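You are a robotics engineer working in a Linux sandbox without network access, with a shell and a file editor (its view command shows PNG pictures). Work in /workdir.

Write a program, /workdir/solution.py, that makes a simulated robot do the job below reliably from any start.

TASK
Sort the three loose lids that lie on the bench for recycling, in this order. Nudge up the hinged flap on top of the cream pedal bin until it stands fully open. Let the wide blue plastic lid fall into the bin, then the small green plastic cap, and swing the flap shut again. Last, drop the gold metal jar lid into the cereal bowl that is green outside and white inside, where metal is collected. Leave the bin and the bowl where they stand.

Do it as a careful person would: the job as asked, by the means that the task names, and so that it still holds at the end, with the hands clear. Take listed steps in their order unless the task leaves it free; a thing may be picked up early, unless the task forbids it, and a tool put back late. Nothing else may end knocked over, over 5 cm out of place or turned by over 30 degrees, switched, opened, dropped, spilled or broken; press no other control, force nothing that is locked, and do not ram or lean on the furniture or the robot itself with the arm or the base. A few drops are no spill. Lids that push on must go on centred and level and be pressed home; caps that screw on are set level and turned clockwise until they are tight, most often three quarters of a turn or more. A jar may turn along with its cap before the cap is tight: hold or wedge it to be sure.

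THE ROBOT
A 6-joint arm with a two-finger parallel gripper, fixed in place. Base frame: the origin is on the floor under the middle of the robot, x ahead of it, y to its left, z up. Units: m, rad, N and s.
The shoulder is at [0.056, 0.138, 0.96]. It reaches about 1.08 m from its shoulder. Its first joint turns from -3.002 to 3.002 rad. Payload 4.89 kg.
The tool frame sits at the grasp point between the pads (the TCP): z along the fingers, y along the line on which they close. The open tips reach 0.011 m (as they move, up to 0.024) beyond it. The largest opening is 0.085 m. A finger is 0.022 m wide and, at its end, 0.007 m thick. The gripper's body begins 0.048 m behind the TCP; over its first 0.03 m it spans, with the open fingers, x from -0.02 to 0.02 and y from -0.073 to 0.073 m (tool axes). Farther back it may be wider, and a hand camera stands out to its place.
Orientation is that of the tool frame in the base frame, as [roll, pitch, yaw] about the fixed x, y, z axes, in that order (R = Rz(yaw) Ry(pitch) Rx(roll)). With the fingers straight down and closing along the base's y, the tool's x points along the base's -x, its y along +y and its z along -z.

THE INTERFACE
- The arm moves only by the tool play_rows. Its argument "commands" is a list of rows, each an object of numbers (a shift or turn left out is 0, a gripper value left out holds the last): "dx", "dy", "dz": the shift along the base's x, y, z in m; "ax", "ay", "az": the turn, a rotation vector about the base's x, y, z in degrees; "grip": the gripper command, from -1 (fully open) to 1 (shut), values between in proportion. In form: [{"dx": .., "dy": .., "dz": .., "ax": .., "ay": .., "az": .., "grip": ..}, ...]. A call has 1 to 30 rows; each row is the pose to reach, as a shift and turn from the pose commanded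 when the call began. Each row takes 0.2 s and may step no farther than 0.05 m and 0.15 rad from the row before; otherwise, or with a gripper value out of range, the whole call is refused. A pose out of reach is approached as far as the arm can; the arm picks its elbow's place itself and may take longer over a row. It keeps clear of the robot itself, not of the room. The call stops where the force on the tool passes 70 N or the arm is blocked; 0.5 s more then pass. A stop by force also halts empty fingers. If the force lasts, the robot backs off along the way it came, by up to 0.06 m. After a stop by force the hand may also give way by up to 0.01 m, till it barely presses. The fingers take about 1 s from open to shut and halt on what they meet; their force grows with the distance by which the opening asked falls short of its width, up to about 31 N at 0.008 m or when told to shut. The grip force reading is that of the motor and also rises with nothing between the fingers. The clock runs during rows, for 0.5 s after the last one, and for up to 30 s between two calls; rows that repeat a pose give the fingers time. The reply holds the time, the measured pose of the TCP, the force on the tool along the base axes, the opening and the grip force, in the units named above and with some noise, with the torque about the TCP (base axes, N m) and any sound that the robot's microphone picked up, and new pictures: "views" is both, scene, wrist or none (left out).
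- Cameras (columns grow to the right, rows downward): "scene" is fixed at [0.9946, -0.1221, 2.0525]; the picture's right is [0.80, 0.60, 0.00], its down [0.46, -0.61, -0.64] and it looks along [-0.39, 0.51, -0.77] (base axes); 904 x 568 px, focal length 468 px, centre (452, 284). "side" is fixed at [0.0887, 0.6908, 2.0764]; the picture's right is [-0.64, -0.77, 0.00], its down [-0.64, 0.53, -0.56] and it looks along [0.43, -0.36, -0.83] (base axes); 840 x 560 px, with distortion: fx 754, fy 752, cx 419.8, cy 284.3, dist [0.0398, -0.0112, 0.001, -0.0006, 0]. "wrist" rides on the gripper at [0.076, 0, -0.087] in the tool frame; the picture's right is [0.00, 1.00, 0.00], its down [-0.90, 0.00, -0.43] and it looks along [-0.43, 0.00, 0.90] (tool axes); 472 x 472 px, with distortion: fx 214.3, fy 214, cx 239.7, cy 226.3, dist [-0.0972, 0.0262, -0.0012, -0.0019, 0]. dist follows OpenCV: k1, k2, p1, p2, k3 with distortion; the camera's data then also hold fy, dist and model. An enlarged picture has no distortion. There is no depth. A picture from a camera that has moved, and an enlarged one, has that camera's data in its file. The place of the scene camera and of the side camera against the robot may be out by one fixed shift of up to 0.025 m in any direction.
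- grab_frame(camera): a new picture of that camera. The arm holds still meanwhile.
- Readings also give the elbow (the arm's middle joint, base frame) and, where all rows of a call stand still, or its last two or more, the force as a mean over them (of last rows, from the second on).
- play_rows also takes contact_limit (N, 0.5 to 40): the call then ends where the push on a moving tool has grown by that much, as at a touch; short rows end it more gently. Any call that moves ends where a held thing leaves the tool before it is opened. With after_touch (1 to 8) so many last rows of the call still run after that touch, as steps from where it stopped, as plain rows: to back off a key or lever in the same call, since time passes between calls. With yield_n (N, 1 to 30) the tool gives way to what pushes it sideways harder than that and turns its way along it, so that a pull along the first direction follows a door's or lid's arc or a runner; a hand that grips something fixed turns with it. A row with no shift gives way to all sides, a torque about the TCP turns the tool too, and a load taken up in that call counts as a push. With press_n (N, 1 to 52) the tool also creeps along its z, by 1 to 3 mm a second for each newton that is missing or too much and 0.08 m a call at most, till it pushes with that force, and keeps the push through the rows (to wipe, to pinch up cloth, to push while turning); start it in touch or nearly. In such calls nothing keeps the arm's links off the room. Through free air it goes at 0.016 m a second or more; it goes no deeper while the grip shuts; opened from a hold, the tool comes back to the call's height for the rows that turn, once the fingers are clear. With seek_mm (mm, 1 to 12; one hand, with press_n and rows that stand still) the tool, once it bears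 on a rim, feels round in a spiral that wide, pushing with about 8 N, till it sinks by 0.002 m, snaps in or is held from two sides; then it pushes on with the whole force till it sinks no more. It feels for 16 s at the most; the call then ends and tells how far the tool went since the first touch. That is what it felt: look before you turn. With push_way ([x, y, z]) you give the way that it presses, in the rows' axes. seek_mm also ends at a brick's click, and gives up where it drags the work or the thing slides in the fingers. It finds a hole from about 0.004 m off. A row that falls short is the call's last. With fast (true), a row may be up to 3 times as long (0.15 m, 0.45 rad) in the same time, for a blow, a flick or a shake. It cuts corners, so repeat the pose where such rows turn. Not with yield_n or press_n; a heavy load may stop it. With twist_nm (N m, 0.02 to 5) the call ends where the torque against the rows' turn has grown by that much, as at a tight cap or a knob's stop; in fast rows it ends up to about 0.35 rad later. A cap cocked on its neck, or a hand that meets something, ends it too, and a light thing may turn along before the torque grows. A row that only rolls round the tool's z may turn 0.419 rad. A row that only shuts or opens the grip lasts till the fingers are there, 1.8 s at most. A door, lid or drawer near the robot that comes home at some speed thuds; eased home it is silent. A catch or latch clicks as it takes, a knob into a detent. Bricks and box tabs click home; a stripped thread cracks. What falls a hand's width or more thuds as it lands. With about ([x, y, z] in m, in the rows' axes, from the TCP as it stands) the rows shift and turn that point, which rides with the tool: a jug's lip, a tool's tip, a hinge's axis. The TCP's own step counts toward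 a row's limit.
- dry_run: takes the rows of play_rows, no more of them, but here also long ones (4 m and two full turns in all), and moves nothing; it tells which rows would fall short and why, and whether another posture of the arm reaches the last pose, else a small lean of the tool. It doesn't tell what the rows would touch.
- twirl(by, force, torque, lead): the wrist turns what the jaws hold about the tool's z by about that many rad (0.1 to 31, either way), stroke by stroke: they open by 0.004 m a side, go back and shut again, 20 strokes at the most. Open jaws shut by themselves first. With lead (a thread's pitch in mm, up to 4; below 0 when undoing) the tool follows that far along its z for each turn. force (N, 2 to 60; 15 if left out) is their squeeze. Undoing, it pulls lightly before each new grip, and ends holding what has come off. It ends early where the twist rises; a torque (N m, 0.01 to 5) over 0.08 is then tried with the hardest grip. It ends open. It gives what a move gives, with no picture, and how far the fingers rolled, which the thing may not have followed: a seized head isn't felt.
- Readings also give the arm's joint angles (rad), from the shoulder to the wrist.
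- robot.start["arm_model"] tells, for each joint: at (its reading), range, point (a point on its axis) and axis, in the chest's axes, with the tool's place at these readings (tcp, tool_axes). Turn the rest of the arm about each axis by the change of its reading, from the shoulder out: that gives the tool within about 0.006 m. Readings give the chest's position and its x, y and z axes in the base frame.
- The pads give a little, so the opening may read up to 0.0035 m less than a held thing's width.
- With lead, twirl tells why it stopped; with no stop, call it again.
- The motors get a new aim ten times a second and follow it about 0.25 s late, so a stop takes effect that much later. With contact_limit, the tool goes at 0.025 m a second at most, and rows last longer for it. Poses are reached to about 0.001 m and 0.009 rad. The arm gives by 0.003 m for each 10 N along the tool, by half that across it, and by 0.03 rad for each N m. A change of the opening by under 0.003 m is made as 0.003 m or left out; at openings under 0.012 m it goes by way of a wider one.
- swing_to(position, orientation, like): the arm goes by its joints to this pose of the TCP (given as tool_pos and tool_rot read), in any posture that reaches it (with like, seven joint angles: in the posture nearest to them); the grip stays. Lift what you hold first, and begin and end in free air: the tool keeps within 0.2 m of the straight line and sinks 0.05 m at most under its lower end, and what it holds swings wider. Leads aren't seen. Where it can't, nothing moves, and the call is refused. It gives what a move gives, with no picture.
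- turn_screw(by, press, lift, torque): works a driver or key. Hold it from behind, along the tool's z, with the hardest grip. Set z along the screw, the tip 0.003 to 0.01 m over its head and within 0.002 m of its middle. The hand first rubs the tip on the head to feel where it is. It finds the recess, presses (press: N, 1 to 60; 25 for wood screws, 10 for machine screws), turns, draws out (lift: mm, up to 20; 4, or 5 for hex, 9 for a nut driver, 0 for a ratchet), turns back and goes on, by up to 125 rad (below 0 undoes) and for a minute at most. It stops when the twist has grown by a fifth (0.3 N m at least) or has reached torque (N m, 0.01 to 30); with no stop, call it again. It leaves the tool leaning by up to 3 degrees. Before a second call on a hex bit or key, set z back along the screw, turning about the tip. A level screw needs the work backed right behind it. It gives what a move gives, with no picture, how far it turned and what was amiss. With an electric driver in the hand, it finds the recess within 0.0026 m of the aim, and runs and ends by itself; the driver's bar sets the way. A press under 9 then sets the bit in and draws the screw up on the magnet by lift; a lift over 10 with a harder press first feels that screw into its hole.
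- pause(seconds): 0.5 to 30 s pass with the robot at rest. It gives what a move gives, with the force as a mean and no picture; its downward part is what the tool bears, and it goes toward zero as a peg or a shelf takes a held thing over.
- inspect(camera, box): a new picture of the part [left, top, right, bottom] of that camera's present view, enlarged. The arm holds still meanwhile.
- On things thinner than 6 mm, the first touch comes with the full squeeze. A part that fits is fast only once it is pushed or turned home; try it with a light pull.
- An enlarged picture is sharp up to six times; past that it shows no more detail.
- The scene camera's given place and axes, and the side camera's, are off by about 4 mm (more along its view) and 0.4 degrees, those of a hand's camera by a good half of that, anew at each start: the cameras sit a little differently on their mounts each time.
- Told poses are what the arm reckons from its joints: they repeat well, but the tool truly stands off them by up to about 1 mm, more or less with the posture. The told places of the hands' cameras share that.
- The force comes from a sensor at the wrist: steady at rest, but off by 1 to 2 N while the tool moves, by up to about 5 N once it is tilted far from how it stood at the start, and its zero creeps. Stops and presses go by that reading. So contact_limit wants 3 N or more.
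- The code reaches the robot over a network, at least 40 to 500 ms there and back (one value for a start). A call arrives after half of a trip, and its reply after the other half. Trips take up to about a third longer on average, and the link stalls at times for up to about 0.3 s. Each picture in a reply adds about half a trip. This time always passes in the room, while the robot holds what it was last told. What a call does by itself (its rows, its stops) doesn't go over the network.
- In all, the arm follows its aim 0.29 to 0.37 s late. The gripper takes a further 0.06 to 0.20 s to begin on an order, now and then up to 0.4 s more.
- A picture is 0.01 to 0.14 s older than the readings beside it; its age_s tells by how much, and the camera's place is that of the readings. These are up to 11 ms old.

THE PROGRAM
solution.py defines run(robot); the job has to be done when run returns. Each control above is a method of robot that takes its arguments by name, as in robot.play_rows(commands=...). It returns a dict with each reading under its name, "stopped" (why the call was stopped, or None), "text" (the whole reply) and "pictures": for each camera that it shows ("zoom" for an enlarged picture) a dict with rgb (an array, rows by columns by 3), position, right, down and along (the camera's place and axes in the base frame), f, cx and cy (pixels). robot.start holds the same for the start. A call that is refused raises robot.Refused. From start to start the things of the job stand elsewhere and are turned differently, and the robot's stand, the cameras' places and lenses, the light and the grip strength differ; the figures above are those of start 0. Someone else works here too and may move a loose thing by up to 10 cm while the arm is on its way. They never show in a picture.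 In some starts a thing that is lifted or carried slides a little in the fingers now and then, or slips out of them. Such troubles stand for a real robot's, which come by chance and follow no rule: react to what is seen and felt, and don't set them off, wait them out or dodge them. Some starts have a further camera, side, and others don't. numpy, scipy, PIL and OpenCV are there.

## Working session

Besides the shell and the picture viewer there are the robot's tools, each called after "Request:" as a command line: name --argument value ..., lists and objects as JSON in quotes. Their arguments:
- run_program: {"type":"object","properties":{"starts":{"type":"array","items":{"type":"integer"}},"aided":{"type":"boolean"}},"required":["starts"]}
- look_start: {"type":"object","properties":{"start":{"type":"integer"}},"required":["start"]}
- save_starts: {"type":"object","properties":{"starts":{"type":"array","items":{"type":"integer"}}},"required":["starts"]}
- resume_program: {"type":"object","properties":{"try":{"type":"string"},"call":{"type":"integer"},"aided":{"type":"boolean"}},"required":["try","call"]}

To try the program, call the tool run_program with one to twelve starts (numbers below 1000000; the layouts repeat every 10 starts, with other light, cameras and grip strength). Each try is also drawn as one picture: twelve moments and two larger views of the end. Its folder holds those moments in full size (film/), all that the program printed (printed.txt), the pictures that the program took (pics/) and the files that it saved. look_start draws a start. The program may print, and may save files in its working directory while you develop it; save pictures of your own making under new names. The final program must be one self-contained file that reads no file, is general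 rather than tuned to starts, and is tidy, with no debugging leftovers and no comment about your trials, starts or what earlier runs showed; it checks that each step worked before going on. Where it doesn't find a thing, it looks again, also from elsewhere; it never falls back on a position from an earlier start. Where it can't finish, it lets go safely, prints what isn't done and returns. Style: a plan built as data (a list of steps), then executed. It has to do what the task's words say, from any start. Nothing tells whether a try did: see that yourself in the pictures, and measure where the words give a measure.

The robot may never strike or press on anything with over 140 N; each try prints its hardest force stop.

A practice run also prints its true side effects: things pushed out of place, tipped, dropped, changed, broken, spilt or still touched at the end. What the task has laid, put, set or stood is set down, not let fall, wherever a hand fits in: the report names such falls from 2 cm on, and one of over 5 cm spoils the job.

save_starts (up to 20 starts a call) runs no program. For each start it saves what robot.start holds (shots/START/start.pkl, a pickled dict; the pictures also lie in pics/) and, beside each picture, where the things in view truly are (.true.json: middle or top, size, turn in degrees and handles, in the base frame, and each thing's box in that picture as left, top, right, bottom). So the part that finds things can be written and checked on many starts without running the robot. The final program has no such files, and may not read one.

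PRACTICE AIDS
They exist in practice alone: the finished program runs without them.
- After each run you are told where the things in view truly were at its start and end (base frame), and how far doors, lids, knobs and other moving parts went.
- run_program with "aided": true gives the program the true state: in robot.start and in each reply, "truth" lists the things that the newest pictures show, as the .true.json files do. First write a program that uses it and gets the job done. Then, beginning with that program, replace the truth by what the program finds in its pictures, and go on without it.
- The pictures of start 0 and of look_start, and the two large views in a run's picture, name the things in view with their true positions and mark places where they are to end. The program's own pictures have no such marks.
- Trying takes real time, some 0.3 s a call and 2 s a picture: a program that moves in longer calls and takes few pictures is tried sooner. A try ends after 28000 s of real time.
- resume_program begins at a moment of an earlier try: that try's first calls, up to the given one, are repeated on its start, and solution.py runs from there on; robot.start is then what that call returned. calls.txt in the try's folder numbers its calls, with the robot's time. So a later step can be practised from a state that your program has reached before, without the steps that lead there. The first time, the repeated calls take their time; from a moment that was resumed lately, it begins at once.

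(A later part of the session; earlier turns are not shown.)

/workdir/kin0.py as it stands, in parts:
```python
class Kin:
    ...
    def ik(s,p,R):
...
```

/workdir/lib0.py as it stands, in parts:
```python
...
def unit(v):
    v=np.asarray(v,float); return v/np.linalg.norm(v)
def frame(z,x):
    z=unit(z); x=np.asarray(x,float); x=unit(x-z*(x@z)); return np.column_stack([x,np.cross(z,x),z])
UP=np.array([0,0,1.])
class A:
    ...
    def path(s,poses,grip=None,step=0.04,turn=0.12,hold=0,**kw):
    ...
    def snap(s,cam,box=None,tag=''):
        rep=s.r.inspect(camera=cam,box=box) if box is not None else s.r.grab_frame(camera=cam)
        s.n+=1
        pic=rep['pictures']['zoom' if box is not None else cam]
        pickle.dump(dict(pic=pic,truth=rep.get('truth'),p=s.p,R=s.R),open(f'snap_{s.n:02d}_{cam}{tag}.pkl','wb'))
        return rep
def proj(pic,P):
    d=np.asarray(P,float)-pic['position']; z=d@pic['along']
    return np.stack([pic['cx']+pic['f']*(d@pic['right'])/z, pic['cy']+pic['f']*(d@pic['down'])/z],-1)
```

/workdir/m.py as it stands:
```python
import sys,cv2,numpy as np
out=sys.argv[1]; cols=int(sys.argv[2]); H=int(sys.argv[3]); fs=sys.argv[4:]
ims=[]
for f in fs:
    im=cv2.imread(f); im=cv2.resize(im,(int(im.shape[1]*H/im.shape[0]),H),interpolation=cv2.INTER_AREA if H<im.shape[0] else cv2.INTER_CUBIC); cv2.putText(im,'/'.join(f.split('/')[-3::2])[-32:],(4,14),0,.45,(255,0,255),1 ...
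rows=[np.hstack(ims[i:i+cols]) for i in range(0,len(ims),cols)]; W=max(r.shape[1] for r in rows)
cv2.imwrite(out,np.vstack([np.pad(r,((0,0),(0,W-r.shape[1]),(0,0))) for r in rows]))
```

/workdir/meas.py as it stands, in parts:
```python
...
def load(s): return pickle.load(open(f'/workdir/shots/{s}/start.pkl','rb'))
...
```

```bash
cd /workdir; d=$(ls -d runs/* | tail -1); grep -v "joints allow" $d/printed.txt | cut -c1-600; python3 m.py v/a.png 3 472 $(ls $d/pics/*.png | tail -n +4)
```

```text
(array([0.5115, 0.1482, 1.229 ]), array([[-9.99996732e-01,  1.59346748e-03, -1.99934720e-03],
       [ 1.59264973e-03,  9.99998647e-01,  4.10531186e-04],
       [ 1.99999867e-03,  4.07345584e-04, -9.99997917e-01]])) [0.5115 0.1482 1.229 ]
-1.5 every row is in reach
-1.2 every row is in reach
-0.9 every row is in reach
-0.6 every row is in reach
-0.3 every row is in reach
0 {'stopped': None, 'text': 'every row is in reach', 'every row is in reach': '', 'truth': [{'name': 'pedal bin lid', 'centre': [0.48, 0.482, 1.263], 'handles': [[0.384, 0.578, 1.251]], 'moves': 'turns', 'axis': [0.71, 0.71, 0.0], 'pivot': [0.569, 0.392, 1.249], 'now': -0.0, 'shut_open': [0.0, 94.0]}, {'name': 'lid', 'centre': [0.834, 0.127, 0.913], 'size': [0.066, 0.065, 0.026], 'yaw': -45.0, 'tilt': 0, 'foot_top_z': [0.9, 0.926]}, {'name': 'pedal bin', 'centre': [0.481, 0.481, 1.072], 'size': [0.25, 0.25, 0.345], 'yaw': -135.0, 'tilt': 0, 'foot_top_z': [0.9, 1.245]}, {'name': 'lid', 'centre'
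0.3 every row is in reach
0.6 would fall short: row 7, 8, 9, 10, 11, 12, 13, 14, 15 (row 7: the arm would meet the robot's body; short by 0.008 m and 0.0 rad; no clear posture reaches the last pose from here; it does with the tool turned by [0.017, 0.227, 0.122] rad about the base axes)
0.9 would fall short: row 5, 6, 7, 8, 9, 10, 11, 12, 13, 14, 15 (row 5: the arm would meet the robot's body; short by 0.008 m and 0.0 rad; another posture of the arm reaches the last pose)
1.2 would fall short: row 5, 6, 7, 8, 9, 10, 11, 12, 13, 14, 15 (row 5: the arm would meet the robot's body; short by 0.007 m and 0.0 rad; another posture of the arm reaches the last pose)
1.5 would fall short: row 4, 5, 6, 7, 8, 9, 10, 11, 12, 13, 14, 15 (row 4: the arm would meet the robot's body; short by 0.021 m and 0.0 rad; another posture of the arm reaches the last pose)
q5 2.9 0 every row is in reach
q5 2.9 1.57 would fall short: row 13, 14, 15 (row 13: the arm would meet the robot's body; short by 0.015 m and 0.07 rad; no clear posture reaches the last pose from here; it does with the tool turned by [0.262, 0.07, -0.017] rad about the base axes)
q5 2.9 -1.57 would fall short: row 13, 14, 15 (row 13: the arm would meet the robot's body; short by 0.015 m and 0.07 rad; no clear posture reaches the last pose from here; it does with the tool turned by [-0.192, -0.052, -0.175] rad about the base axes)
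q5 0.2 0 every row is in reach
q4 0 every row is in reach
q4 1.57 every row is in reach
q4 3 every row is in reach
>>  3.8 [0.3525, 0.354, 1.4208] [0.525, -0.195, 0.0, 1.164, 1.393, 1.464, -0.243] [-0.4, -0.1, -0.5] 0.0851 [-0.0]
   TEXT out of reach, approached as far as the arm can: row 4 (row 4: the arm would meet the robot's body; short by 0.011 m and 0.07 rad)
>>  5.3 [0.3345, 0.4022, 1.404] [0.635, -0.361, 0.0, 1.567, 2.016, 1.461, -0.101] [-1.1, 0.2, -0.5] 0.0339 [-0.0]
   TEXT out of reach, approached as far as the arm can: row 1 (row 1: the arm would meet the robot's body; short by 0.015 m and 0.122 rad)
>>  6.4 [0.335, 0.4027, 1.4038] [0.635, -0.358, 0.0, 1.564, 2.012, 1.461, -0.103] [-1.3, 0.0, -0.7] 0.0339 [-0.0]
   TEXT out of reach, approached as far as the arm can: row 1 (row 1: the arm would meet the robot's body; short by 0.013 m and 0.105 rad)
>> 10 7.5 [0.3347, 0.4032, 1.4039] [0.634, -0.358, 0.0, 1.566, 2.014, 1.454, -0.098] [-1.5, -0.3, -0.7] 0.0339 [-0.0]
   TEXT mean force: [-2.46, 0.62, -1.35]
>> 25 12.5 [0.3738, 0.5387, 1.3632] [0.857, -0.003, 0.0, 1.888, 3.452, 1.648, 1.918] [-2.7, 0.4, -1.9] 0.0339 [-0.0]
   TEXT mean force: [-2.58, 0.33, -1.34]
>> 15 14.2 [0.362, 0.5504, 1.3206] [0.897, 0.051, 0.0, 1.95, 3.569, 1.681, 1.782] [-2.0, 0.5, -1.1] 0.0339 [-0.0]
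   TEXT mean force: [-2.57, 0.83, -1.3]
>> 45 16.9 [0.4115, 0.5008, 1.44] [0.71, -0.089, 0.0, 1.772, 3.253, 1.504, 2.201] [-2.5, 0.9, -1.3] 0.0339 [-0.0]
   TEXT mean force: [-2.84, 0.52, -1.19]
>> 35 18.9 [0.3899, 0.5225, 1.404] [0.792, -0.052, 0.0, 1.829, 3.348, 1.578, 2.059] [-2.3, 1.0, -0.9] 0.0339 [-0.0]
   TEXT mean force: [-2.77, 0.91, -1.02]
>> 70 21.9 [0.4812, 0.4305, 1.5019] [0.422, -0.134, 0.0, 1.651, 3.087, 1.208, 2.55] [-2.8, 1.3, -0.8] 0.0339 [-0.0]
   TEXT mean force: [-2.79, 0.66, -1.28]
>> 60 23.6 [0.4506, 0.4614, 1.4815] [0.546, -0.126, 0.0, 1.696, 3.14, 1.333, 2.405] [-2.7, 0.9, -1.1] 0.0339 [-0.0]
   TEXT mean force: [-2.81, 0.76, -1.14]
>> 85 26.1 [0.529, 0.3827, 1.5167] [0.244, -0.12, 0.0, 1.602, 3.056, 1.035, 2.763] [-2.4, 1.2, -1.2] 0.0339 [-0.0]
   TEXT mean force: [-2.44, 0.6, -1.37]
>> 75 27.9 [0.497, 0.4144, 1.5084] [0.363, -0.134, 0.0, 1.634, 3.067, 1.152, 2.615] [-2.3, 0.5, -1.1] 0.0339 [-0.0]
   TEXT mean force: [-2.78, 0.7, -1.04]
>> 95 30.2 [0.5622, 0.35, 1.5156] [0.134, -0.093, 0.0, 1.581, 3.061, 0.923, 2.897] [-3.0, 0.6, -1.1] 0.0339 [-0.0]
   TEXT mean force: [-2.51, 0.83, -1.34]
>> 85 32.0 [0.529, 0.3826, 1.5168] [0.243, -0.12, 0.0, 1.602, 3.049, 1.031, 2.759] [-2.4, 0.9, -1.2] 0.0339 [-0.0]
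   TEXT mean force: [-2.74, 0.8, -1.22]
>> 97 33.9 [0.5681, 0.3426, 1.5146] [0.11, -0.087, 0.0, 1.58, 3.068, 0.901, 2.927] [-2.4, 0.8, -1.3] 0.0339 [-0.0]
   TEXT mean force: [-2.31, 0.6, -1.15]
>> 85 36.1 [0.5297, 0.3826, 1.516] [0.241, -0.119, 0.0, 1.6, 3.049, 1.026, 2.756] [-2.4, 0.7, -1.0] 0.0339 [-0.0]
   TEXT mean force: [-2.37, 0.37, -1.55]
>> 70 38.0 [0.4807, 0.4307, 1.5017] [0.426, -0.134, 0.0, 1.655, 3.093, 1.215, 2.552] [-2.4, 0.2, -1.5] 0.0339 [-0.0]
   TEXT mean force: [-2.77, 0.64, -1.16]
>> 40 40.8 [0.4004, 0.5122, 1.4226] [0.752, -0.073, 0.0, 1.798, 3.292, 1.541, 2.131] [-2.7, 0.6, -1.1] 0.0339 [-0.0]
   TEXT mean force: [-2.71, 0.71, -1.4]
>> 10 43.5 [0.358, 0.5542, 1.2978] [0.913, 0.082, 0.0, 1.981, 3.632, 1.7, 1.71] [-2.6, 0.6, -1.2] 0.0339 [-0.0]
   TEXT mean force: [-5.55, -0.87, 4.75]
>> 0 46.0 [0.3547, 0.5561, 1.2514] [0.923, 0.152, 0.0, 2.046, 3.773, 1.71, 1.564] [-5.3, -1.1, 0.1] 0.039 [-0.0]
   TEXT mean force: [-2.83, 0.62, -1.24]
>> -2 47.5 [0.3565, 0.5583, 1.2407] [0.923, 0.175, 0.0, 2.051, 3.798, 1.71, 1.548] [-2.3, 0.8, -1.5] 0.0346 [-0.0]
>>  48.8 [0.2979, 0.501, 1.2515] [0.962, -0.014, 0.0, 2.222, 3.777, 1.749, 1.573] [-2.5, 0.8, -1.2] 0.0346 [-0.0]
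```

View /workdir/v/a.png

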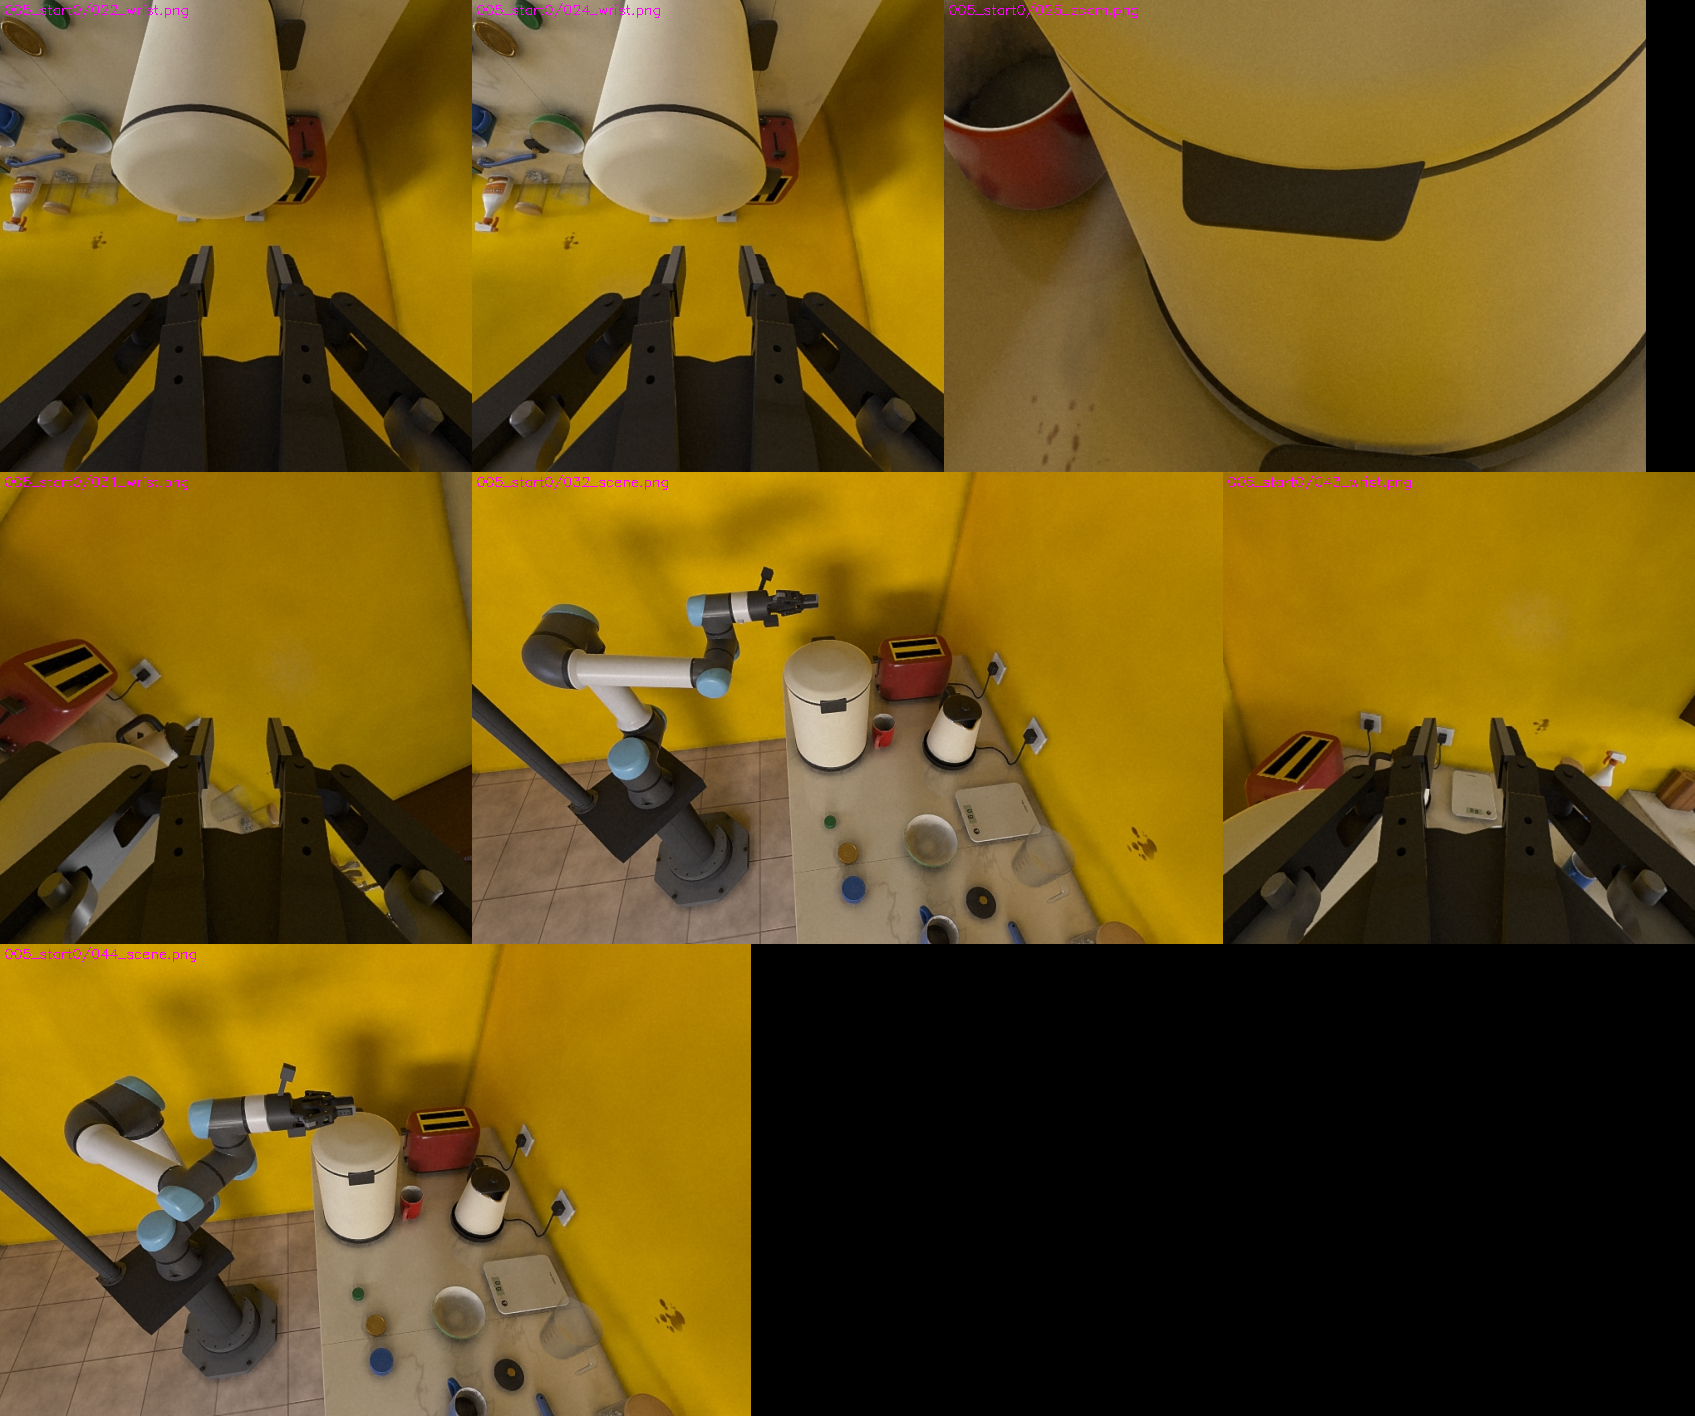

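```bash
cd /workdir; cat >> kin0.py <<'E'
def fk(k,q):
    q1,q2,q3,q4,q5,q6=q
    r=np.array([np.cos(q1),np.sin(q1),0]); n=np.array([-np.sin(q1),np.cos(q1),0])
    d=lambda t: r*np.sin(t)+UP*np.cos(t)
    W1=k.base+k.upper*d(q2)+k.fore*d(q2+q3); t=q4-q2-q3; a=-r*np.cos(t)-UP*np.sin(t)
    W=W1+n*k.side-a*k.neck; z=n*np.cos(q5)+np.cross(a,n)*np.sin(q5); x=a*np.cos(q6)+np.cross(z,a)*np.sin(q6)
    return W+z*k.hand,frame(z,x)
def jmove(a,k,p,R,**kw):
    q0=k.ik(a.p,a.R)[0][0]; q1=k.ik(p,R)[0][0]; n=int(np.abs(q1-q0).max()/.07)+1
    return a.path([fk(k,q0+(q1-q0)*i/n) for i in range(1,n+1)],**kw)
E
cat lib0.py kin0.py > solution.py; cat >> solution.py <<'E'
def run(robot):
    a=A(robot); k=Kin(robot.start); things=robot.start['truth']
    lid=[t for t in things if t['name']=='pedal bin lid'][0]
    piv=np.array(lid['pivot']); h=np.array(lid['handles'][0]); u=unit((h-piv)*[1,1,0]); c=piv+u*0.126
    out=unit(c*[1,1,0]); w=np.cross(UP,u); w=w if w@out>0 else -w; ax=np.cross(u,UP)
    def show(t=''): print('>>',t,a.rep['time_s'],a.rep['tool_pos'],a.rep['joint angles'],a.rep['force'],a.rep['width'],[t['now'] for t in a.rep.get('truth',[]) if 'bin lid' in t['name']])
    def tilt(t): t=math.radians(t); return frame(-UP*math.cos(t)+out*math.sin(t),-out-UP)
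    def fork(deg,back=0):
        T=Rot.from_rotvec(ax*math.radians(deg)).as_matrix(); T2=Rot.from_rotvec(ax*math.radians(deg*.8)).as_matrix()
        return piv+T@(u*(0.126+0.142)+UP*0.002)-w*(0.035+back), T2@frame(w,u)
    jmove(a,k,out*.5+UP*1.42,tilt(25)); show()
    p,R=fork(0,.08)
    jmove(a,k,p+UP*.1,R,grip=0.2); show()
    a.path([(p,R)]); show(); a.snap('wrist')
    if np.linalg.norm(a.p-p)>.01: return
    a.path([fork(0)],step=.015); show(); a.snap('wrist'); x,y=proj(robot.start['pictures']['side'],h); a.snap('side',[int(x-100),int(y-60),int(x+100),int(y+60)])
    cur=0
    for t in (10,25,15,45,35,70,60,85,75,95,85,97,85,70,40,10,0,-2):
        a.path([fork(d) for d in np.linspace(cur,t,max(2,int(abs(t-cur)/4)+1))[1:]],hold=3); cur=t; show(t)
        if t in (45,97): a.snap('wrist'); a.snap('scene')
    a.path([fork(0),fork(0,.08)]); show()
E
```

```text
(no output)
```

Request:
run_program --starts '[0]' --aided true

```text
start 0: the program ran to its end; ended at 54 s after 30 calls; force stops 0; side effects: none; picture: runs/006_start0/film.png
truly, at the start (base frame, m): pedal bin lid middle [0.48, 0.482, 1.263], turned to -0.0 degrees (shut 0.0, open 94.0); lid middle [0.834, 0.127, 0.913], turned -45.0 degrees; pedal bin middle [0.481, 0.481, 1.072], turned -135.0 degrees; lid middle [0.665, 0.24, 0.909], turned -45.0 degrees; lid middle [0.764, 0.198, 0.907], turned -45.0 degrees; cereal bowl middle [0.938, 0.351, 0.934], turned 68.0 degrees
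truly, at the end (base frame, m): pedal bin lid middle [0.48, 0.482, 1.263], turned to -0.0 degrees (shut 0.0, open 94.0); lid middle [0.834, 0.127, 0.913], turned -45.0 degrees; pedal bin middle [0.481, 0.481, 1.072], turned -135.0 degrees; lid middle [0.665, 0.24, 0.909], turned -45.0 degrees; lid middle [0.764, 0.198, 0.907], turned -45.0 degrees; cereal bowl middle [0.938, 0.351, 0.934], turned 68.0 degrees; pedal middle [0.375, 0.587, 0.939], turned to -0.0 degrees (shut 0.0, open 6.0); toaster browning dial middle [0.482, 0.765, 0.938], turned to 100.0 degrees (shut 0.0, open 250.0)
truly, parts that move: pedal bin lid turns from 0 (shut) to 94 (open) degrees: -0 at the start, -0 to 94 on the way, -0 at the end; pedal turns from 0 (shut) to 6 (open) degrees: -0 at the start, -0 to -0 on the way, -0 at the end; toaster browning dial turns from 0 (shut) to 250 (open) degrees: 100 at the start, 100 to 100 on the way, 100 at the end; toaster cancel button slides from 0 (shut) to 2 (open) mm: -0 at the start, -0 to -0 on the way, -0 at the end; toaster lever slides from 0 (shut) to 76 (open) mm: -0 at the start, -0 to -0 on the way, -0 at the end
, 0.0, 1.606, 3.06, 1.04, 2.759] [-2.6, 0.5, -0.8] 0.0339 [81.9]
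   TEXT mean force: [-2.46, 0.73, -1.18]
   TEXT joints allow a turn about the tool's z of: [0.349, -5.585]
>> 75 33.5 [0.4968, 0.4143, 1.5078] [0.363, -0.134, 0.0, 1.635, 3.074, 1.154, 2.621] [-2.4, 0.4, -1.2] 0.0339 [77.6]
   TEXT mean force: [-2.64, 0.64, -1.21]
   TEXT joints allow a turn about the tool's z of: [0.175, -5.934]
>> 95 35.8 [0.5625, 0.3497, 1.5153] [0.133, -0.093, 0.0, 1.581, 3.058, 0.923, 2.894] [-2.5, 0.6, -1.3] 0.0339 [93.9]
   TEXT mean force: [-2.48, 0.48, -1.31]
   TEXT joints allow a turn about the tool's z of: [0.175, -5.76]
>> 85 37.6 [0.5288, 0.3825, 1.5169] [0.241, -0.12, 0.0, 1.6, 3.051, 1.026, 2.758] [-2.4, 0.9, -1.1] 0.0339 [87.6]
   TEXT mean force: [-3.59, 1.3, -0.76]
   TEXT joints allow a turn about the tool's z of: [0.0, -5.934]
>> 97 39.5 [0.5683, 0.3427, 1.5147] [0.108, -0.086, 0.0, 1.58, 3.068, 0.895, 2.929] [-4.2, 1.8, -0.6] 0.0339 [94.0]
   TEXT mean force: [-2.39, 0.62, -1.24]
   TEXT joints allow a turn about the tool's z of: [0.175, -5.76]
>> 85 41.7 [0.5295, 0.3824, 1.5155] [0.244, -0.12, 0.0, 1.602, 3.051, 1.035, 2.756] [-2.6, 0.7, -1.4] 0.0339 [87.6]
   TEXT mean force: [-2.59, 0.72, -1.44]
   TEXT joints allow a turn about the tool's z of: [0.349, -5.585]
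>> 70 43.6 [0.4807, 0.4316, 1.5021] [0.428, -0.134, 0.0, 1.649, 3.084, 1.218, 2.546] [-3.0, 0.7, -1.3] 0.0339 [66.8]
   TEXT mean force: [-3.03, 0.78, -1.96]
   TEXT joints allow a turn about the tool's z of: [0.873, -5.061]
>> 40 46.4 [0.4005, 0.5117, 1.4231] [0.749, -0.073, 0.0, 1.801, 3.302, 1.534, 2.133] [-2.8, 1.3, -1.9] 0.0339 [36.6]
   TEXT mean force: [-2.95, 0.62, -2.22]
   TEXT joints allow a turn about the tool's z of: [1.222, -4.712]
>> 10 49.1 [0.3582, 0.5541, 1.2974] [0.911, 0.082, 0.0, 1.981, 3.632, 1.696, 1.709] [-3.1, 1.0, -2.3] 0.0339 [6.4]
   TEXT mean force: [-2.95, 0.62, -1.29]
   TEXT joints allow a turn about the tool's z of: [1.396, -4.538]
   TEXT heard: thud
>> 0 50.8 [0.3554, 0.557, 1.2506] [0.927, 0.157, 0.0, 2.042, 3.775, 1.717, 1.573] [-2.8, 0.6, -1.3] 0.0339 [-0.0]
   TEXT mean force: [-2.58, 0.55, -1.22]
   TEXT joints allow a turn about the tool's z of: [1.396, -4.538]
>> -2 52.4 [0.3547, 0.5578, 1.2419] [0.929, 0.164, 0.0, 2.051, 3.779, 1.719, 1.546] [-2.4, 0.4, -0.9] 0.0339 [-0.0]
   TEXT joints allow a turn about the tool's z of: [1.396, -4.538]
>>  53.7 [0.2994, 0.5007, 1.2514] [0.956, -0.01, 0.0, 2.224, 3.789, 1.742, 1.566] [-2.3, 0.7, -1.0] 0.0339 [-0.0]
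```

```bash
cd /workdir; d=$(ls -d runs/* | tail -1); grep -v "joints allow" $d/printed.txt | cut -c1-300 | head -24; python3 m.py v/a.png 3 472 $(ls $d/pics/*.png | tail -n +4)
```

```text
>>  3.8 [0.3529, 0.3538, 1.4206] [0.524, -0.197, 0.0, 1.166, 1.395, 1.463, -0.244] [-0.2, -0.3, -0.4] 0.0851 [-0.0]
>>  10.5 [0.2986, 0.5008, 1.3508] [0.963, -0.141, 0.0, 2.053, 3.487, 1.754, 1.576] [-2.2, 0.7, -1.0] 0.0339 [-0.0]
>>  11.9 [0.2986, 0.5008, 1.2511] [0.956, -0.017, 0.0, 2.225, 3.775, 1.74, 1.571] [-2.6, 0.4, -1.3] 0.0339 [-0.0]
>>  14.1 [0.3548, 0.5579, 1.2509] [0.929, 0.155, 0.0, 2.04, 3.768, 1.721, 1.569] [-2.5, 0.3, -1.2] 0.0339 [-0.0]
   TEXT mean force: [-2.65, 1.25, -2.18]
>> 10 16.1 [0.3587, 0.5535, 1.2972] [0.911, 0.082, 0.0, 1.981, 3.63, 1.696, 1.712] [-3.1, 0.8, -2.4] 0.0339 [6.4]
   TEXT mean force: [-2.69, 1.53, -2.12]
>> 25 18.0 [0.3736, 0.5393, 1.3646] [0.855, -0.003, 0.0, 1.887, 3.456, 1.642, 1.92] [-3.3, 1.4, -2.1] 0.0339 [21.5]
   TEXT mean force: [-2.9, 0.75, -2.09]
>> 15 19.8 [0.362, 0.5504, 1.3196] [0.902, 0.056, 0.0, 1.95, 3.58, 1.693, 1.778] [-2.8, 1.2, -2.4] 0.0339 [11.3]
   TEXT mean force: [-2.92, 1.34, -1.85]
>> 45 22.5 [0.4111, 0.5007, 1.4402] [0.709, -0.089, 0.0, 1.772, 3.257, 1.499, 2.199] [-3.0, 1.1, -1.8] 0.0339 [41.7]
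   TEXT mean force: [-2.95, 0.92, -1.89]
>> 35 24.5 [0.3895, 0.5222, 1.4044] [0.791, -0.054, 0.0, 1.829, 3.342, 1.573, 2.059] [-2.9, 1.1, -1.7] 0.0339 [31.4]
   TEXT mean force: [-2.69, 1.14, -1.38]
>> 70 27.4 [0.4816, 0.4308, 1.5016] [0.424, -0.133, 0.0, 1.653, 3.091, 1.211, 2.543] [-3.2, 1.2, -1.4] 0.0339 [67.0]
   TEXT mean force: [-2.84, 0.9, -1.8]
>> 60 29.2 [0.4514, 0.4619, 1.4824] [0.546, -0.126, 0.0, 1.691, 3.129, 1.333, 2.41] [-2.8, 0.8, -2.2] 0.0339 [56.7]
   TEXT mean force: [-2.7, 0.81, -1.04]
>> 85 31.7 [0.5283, 0.3824, 1.5164] [0.246, -0.12, 0.0, 1.606, 3.06, 1.04, 2.759] [-2.6, 0.5, -0.8] 0.0339 [81.9]
   TEXT mean force: [-2.46, 0.73, -1.18]
>> 75 33.5 [0.4968, 0.4143, 1.5078] [0.363, -0.134, 0.0, 1.635, 3.074, 1.154, 2.621] [-2.4, 0.4, -1.2] 0.0339 [77.6]
   TEXT mean force: [-2.64, 0.64, -1.21]
>> 95 35.8 [0.5625, 0.3497, 1.5153] [0.133, -0.093, 0.0, 1.581, 3.058, 0.923, 2.894] [-2.5, 0.6, -1.3] 0.0339 [93.9]
```

View /workdir/v/a.png

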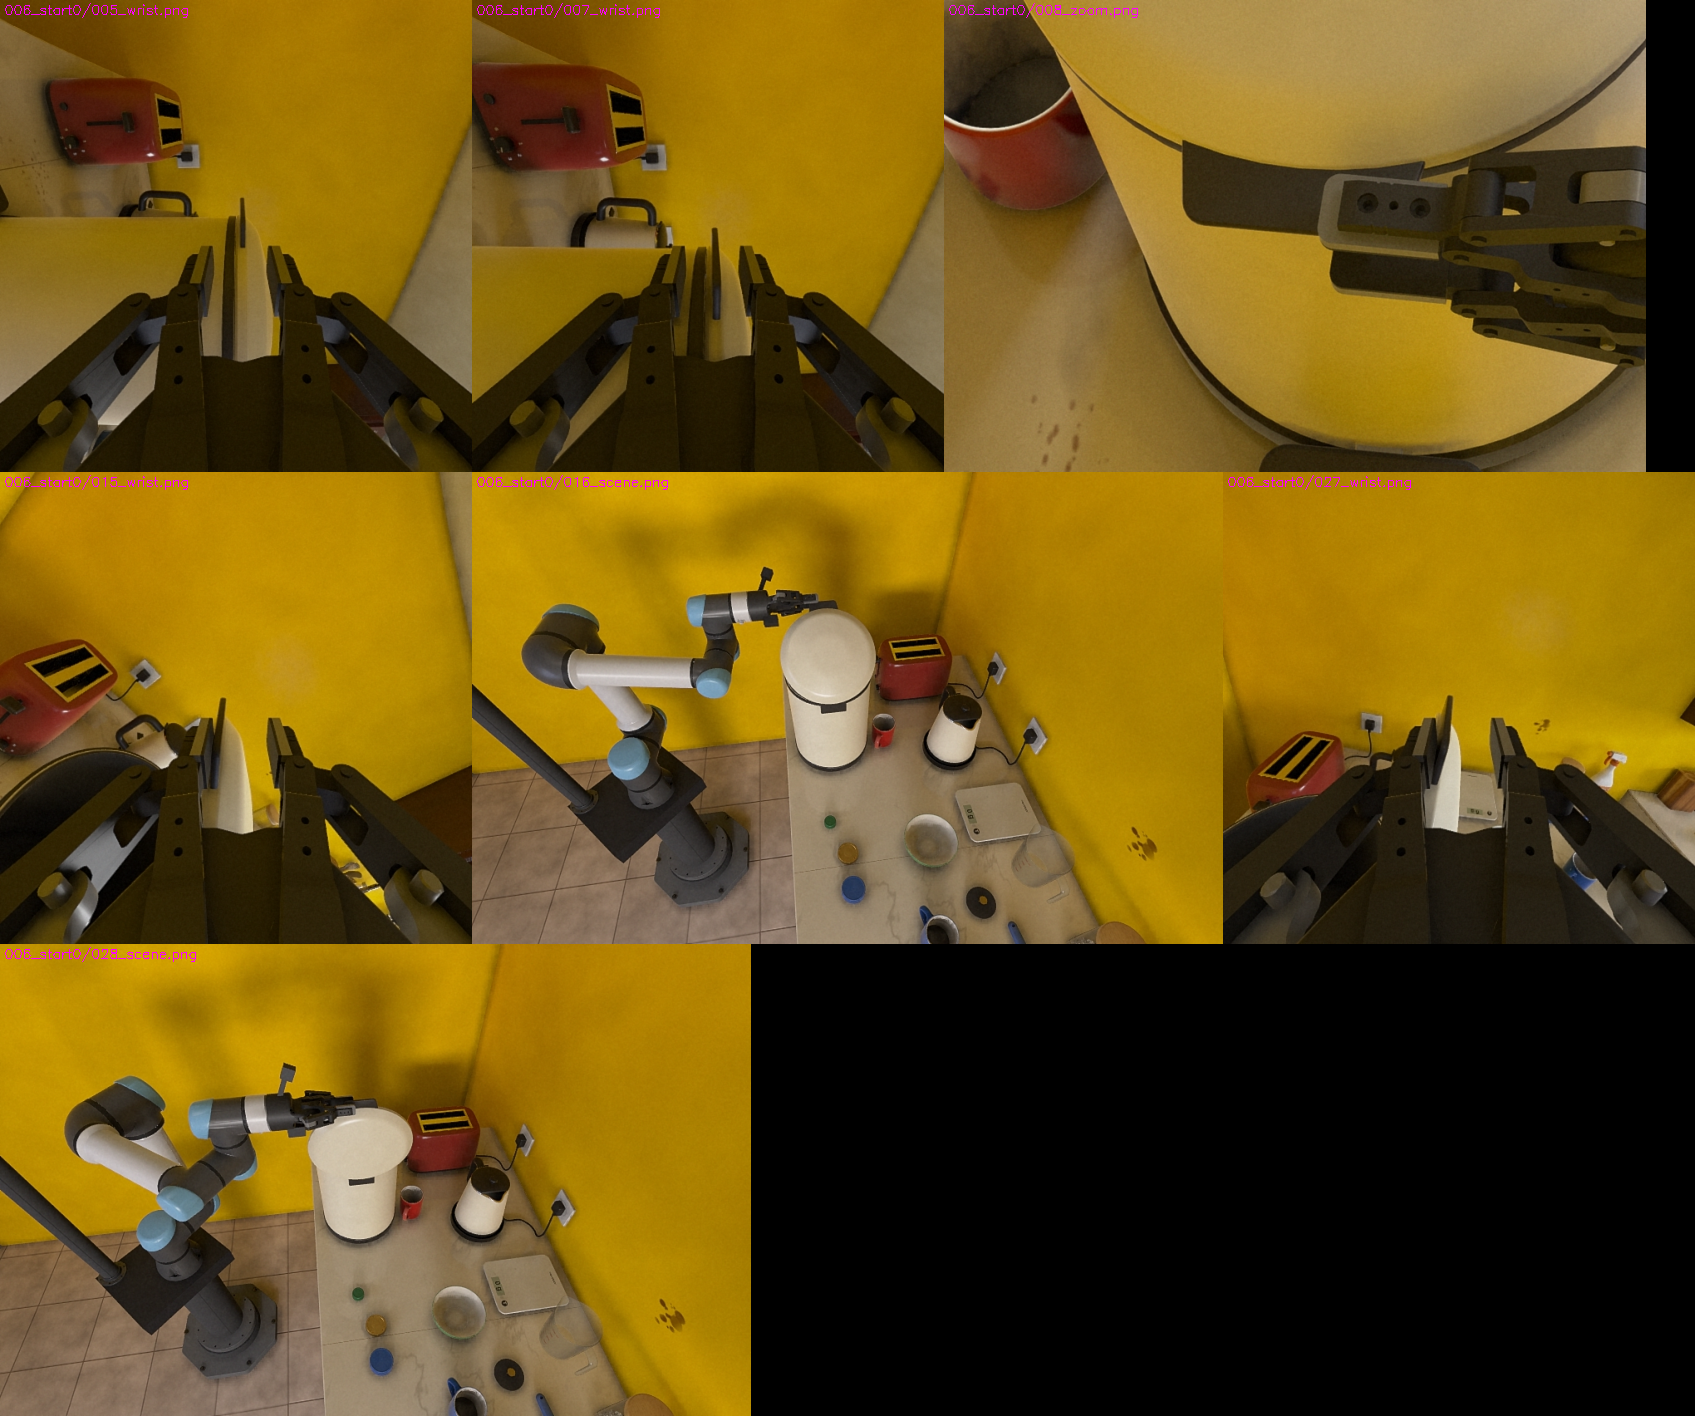

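```bash
mkdir -p /workdir/src; cd /workdir; cat > src/10_geometry.py <<'E'
# ---------------------------------------------------------------- geometry

def unit(v):
    v = np.asarray(v, float)
    return v / np.linalg.norm(v, axis=-1, keepdims=True)


def dot(a, b):
    return np.sum(a * b, axis=-1)


def level(angle):
    """Level unit vectors that point along the given bearings."""
    angle = np.asarray(angle, float)
    return np.stack([np.cos(angle), np.sin(angle), np.zeros_like(angle)], -1)


def bearing(v):
    return math.atan2(v[1], v[0])


def flat_distance(a, b):
    return float(np.hypot(a[0] - b[0], a[1] - b[1]))


def turn(axis, degrees):
    return Rotation.from_rotvec(unit(axis) * math.radians(degrees)).as_matrix()


def tool_frame(z, x):
    """Tool axes as columns, with the fingers along z and the hand camera toward x."""
    z = unit(z)
    x = unit(x - z * dot(x, z)[..., None])
    return np.stack([x, np.cross(z, x), z], -1)


def leaning(outward, lean, roll=0.0):
    """Fingers down, leant outward and rolled from having the camera on the robot's side."""
    z = -UP * math.cos(math.radians(lean)) + outward * math.sin(math.radians(lean))
    return turn(z, roll) @ tool_frame(z, -outward - UP)


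def to_cylinder(points, centre, axis, radius, half_length):
    """Signed distance of points from a solid cylinder."""
    offset = points - centre
    along = offset @ axis
    radial = np.sqrt(np.maximum(dot(offset, offset) - along ** 2, 0)) - radius
    axial = np.abs(along) - half_length
    outside = np.hypot(np.maximum(radial, 0), np.maximum(axial, 0))
    return outside + np.minimum(np.maximum(radial, axial), 0)


def tip_reach(opening):
    """How far the finger tips stand beyond the TCP; they swing forward as they shut."""
    return math.sqrt(0.057 ** 2 - (opening / 2 - 0.005) ** 2) - 0.0322


class Arm:
    """Closed-form kinematics for the posture that the arm starts in, and its bulk as balls."""

    # Joint ranges that stay off the robot's own body and away from singular postures.
    LOW = np.array([-2.0, -0.26, 0.30, 0.0, 0.45, -2.98])
    HIGH = np.array([2.0, 1.60, 2.60, 4.5, 2.55, 2.98])
    FINGER_BALLS = 8

    def __init__(self, start):
        model, chest = start["arm_model"], np.array(start["chest position"])
        point, axis = np.array(model["point"]) + chest, np.array(model["axis"])
        tcp = np.array(model["tcp"]) + chest

        def in_plane(v):
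            return np.linalg.norm(v - axis[1] * (v @ axis[1]))

        self.base = point[0]
        self.hand = (tcp - point[5]) @ axis[6]
        wrist = tcp - axis[6] * self.hand
        self.upper, self.fore = in_plane(point[3] - point[1]), in_plane(point[4] - point[3])
        self.neck, self.offset = in_plane(wrist - point[4]), (wrist - self.base) @ axis[1]

    def outward(self, point):
        """The level direction in which the arm stretches to reach the point."""
        span = max(flat_distance(point, self.base), 2 * self.offset)
        return level(bearing(point - self.base) - math.asin(self.offset / span))

    def joints(self, pos, rot):
        """Joint angles for TCP poses; one out of reach gets a straight elbow."""
        z, x = rot[..., 2], rot[..., 0]
        wrist = pos - z * self.hand - self.base
        span = np.maximum(np.hypot(wrist[..., 0], wrist[..., 1]), self.offset)
        pan = np.arctan2(wrist[..., 1], wrist[..., 0]) - np.arcsin(self.offset / span)
        out, left = level(pan), level(pan + np.pi / 2)
        neck = unit(np.cross(left, z) + 1e-9)
        end = wrist + neck * self.neck
        far, high = dot(end, out), end[..., 2]
        cosine = (far ** 2 + high ** 2 - self.upper ** 2 - self.fore ** 2) / (2 * self.upper * self.fore)
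        elbow = np.arccos(np.clip(cosine, -1, 1))
        lift = np.arctan2(far, high) - np.arctan2(self.fore * np.sin(elbow), self.upper + self.fore * np.cos(elbow))
        pitch = lift + elbow + np.arctan2(-neck[..., 2], -dot(neck, out))
        yaw = np.arccos(np.clip(dot(z, left), -1, 1))
        roll = np.arctan2(dot(np.cross(neck, x), z), dot(neck, x))
        return np.stack([pan, lift, elbow, pitch, yaw, roll], -1)

    def chain(self, q):
        """The arm's sideways axis, elbow, forearm end and wrist, and the TCP's place and axes."""
        out, left = level(q[..., 0]), level(q[..., 0] + np.pi / 2)
        lift, elbow, pitch, yaw, roll = (q[..., i, None] for i in range(1, 6))
        bend = self.base + self.upper * (out * np.sin(lift) + UP * np.cos(lift))
        end = bend + self.fore * (out * np.sin(lift + elbow) + UP * np.cos(lift + elbow))
        neck = -out * np.cos(pitch - lift - elbow) - UP * np.sin(pitch - lift - elbow)
        wrist = end + left * self.offset - neck * self.neck
        z = left * np.cos(yaw) + np.cross(neck, left) * np.sin(yaw)
        x = neck * np.cos(roll) + np.cross(z, neck) * np.sin(roll)
        return left, bend, end, wrist, wrist + z * self.hand, np.stack([x, np.cross(z, x), z], -1)

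    def pose(self, q):
        return self.chain(q)[-2:]

    def excess(self, q):
        """By how much the joints leave their usable ranges."""
        return np.sum(np.maximum(self.LOW - q, 0) + np.maximum(q - self.HIGH, 0), -1)

    def balls(self, q, opening):
        """Centres and radii of balls that cover the fingers, the hand and the links, in that order."""
        left, bend, end, wrist, pos, rot = self.chain(q)
        tip, half = tip_reach(opening), opening / 2
        finger = [(half + 0.003, tip - 0.009, 0.011), (half + 0.005, tip - 0.028, 0.013),
                  (half + 0.014, tip - 0.050, 0.019), (0.030 + half / 2, -0.072, 0.024)]
        hand = np.array([(0, side * y, z, r) for y, z, r in finger for side in (-1, 1)] + [
            (0, 0, -0.085, 0.036), (0, 0, -0.120, 0.044), (0, 0, -0.160, 0.044), (0, 0, -0.200, 0.046),
            (0, 0, -0.260, 0.054), (0.083, 0, -0.101, 0.025), (0.056, 0, -0.116, 0.014), (-0.050, 0, -0.115, 0.030)])
        side = left * self.offset
        links = [(wrist, 0.05), ((wrist + end + side) / 2, 0.046), (end + side, 0.056), (end + side / 2, 0.046),
                 (end - side / 6, 0.056), (bend + side * 1.1, 0.078), (bend + side * 0.3, 0.07),
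                 (bend * 0.75 + self.base * 0.25 + side, 0.06)]
        links += [(bend + (end - bend) * t, 0.055) for t in (0.15, 0.32, 0.49, 0.66, 0.83)]
        centres = np.concatenate([pos[..., None, :] + hand[:, :3] @ np.swapaxes(rot, -1, -2),
                                  np.stack([centre for centre, _ in links], -2)], -2)
        return centres, np.concatenate([hand[:, 3], [radius for _, radius in links]])


E
cat > src/00_head.py <<'E'
import math
import cv2
import numpy as np
from scipy.spatial.transform import Rotation
UP = np.array([0.0, 0.0, 1.0])


E
cat src/00_head.py src/10_geometry.py > t.py; cat >> t.py <<'E'
import pickle
from lib0 import proj
ims=[]
def draw(pic,arm,p,R,w,crop=None,k=1):
    q=arm.joints(p,R); C,r=arm.balls(q,w); im=cv2.resize(pic['rgb'][:,:,::-1],None,fx=k,fy=k,interpolation=cv2.INTER_CUBIC)
    for c,rr in zip(C,r):
        x,y=proj(pic,c)*k; d=(c-pic['position'])@pic['along']; cv2.circle(im,(int(x),int(y)),int(k*pic['f']*rr/d),(0,0,255),1)
    return im
st=pickle.load(open('shots/0/start.pkl','rb')); arm=Arm(st)
for f in ('snap_01_scene','snap_02_side'):
    s=pickle.load(open(f'runs/002_start0/{f}.pkl','rb')); ims.append(draw(s['pic'],arm,s['p'],s['R'],.085)[:560,:840])
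for n in (7,8):
    st=pickle.load(open(f'shots/{n}/start.pkl','rb')); im=draw(st['pictures']['scene'],arm,np.array(st['tool_pos']),Rotation.from_euler('xyz',st['tool_rot']).as_matrix(),.085,k=1.6); ims.append(im[:560,520:1360])
cv2.imwrite('v/a.png',np.vstack([np.hstack(ims[:2]),np.hstack(ims[2:])]))
E
python3 t.py
```

```text
(no output)
```

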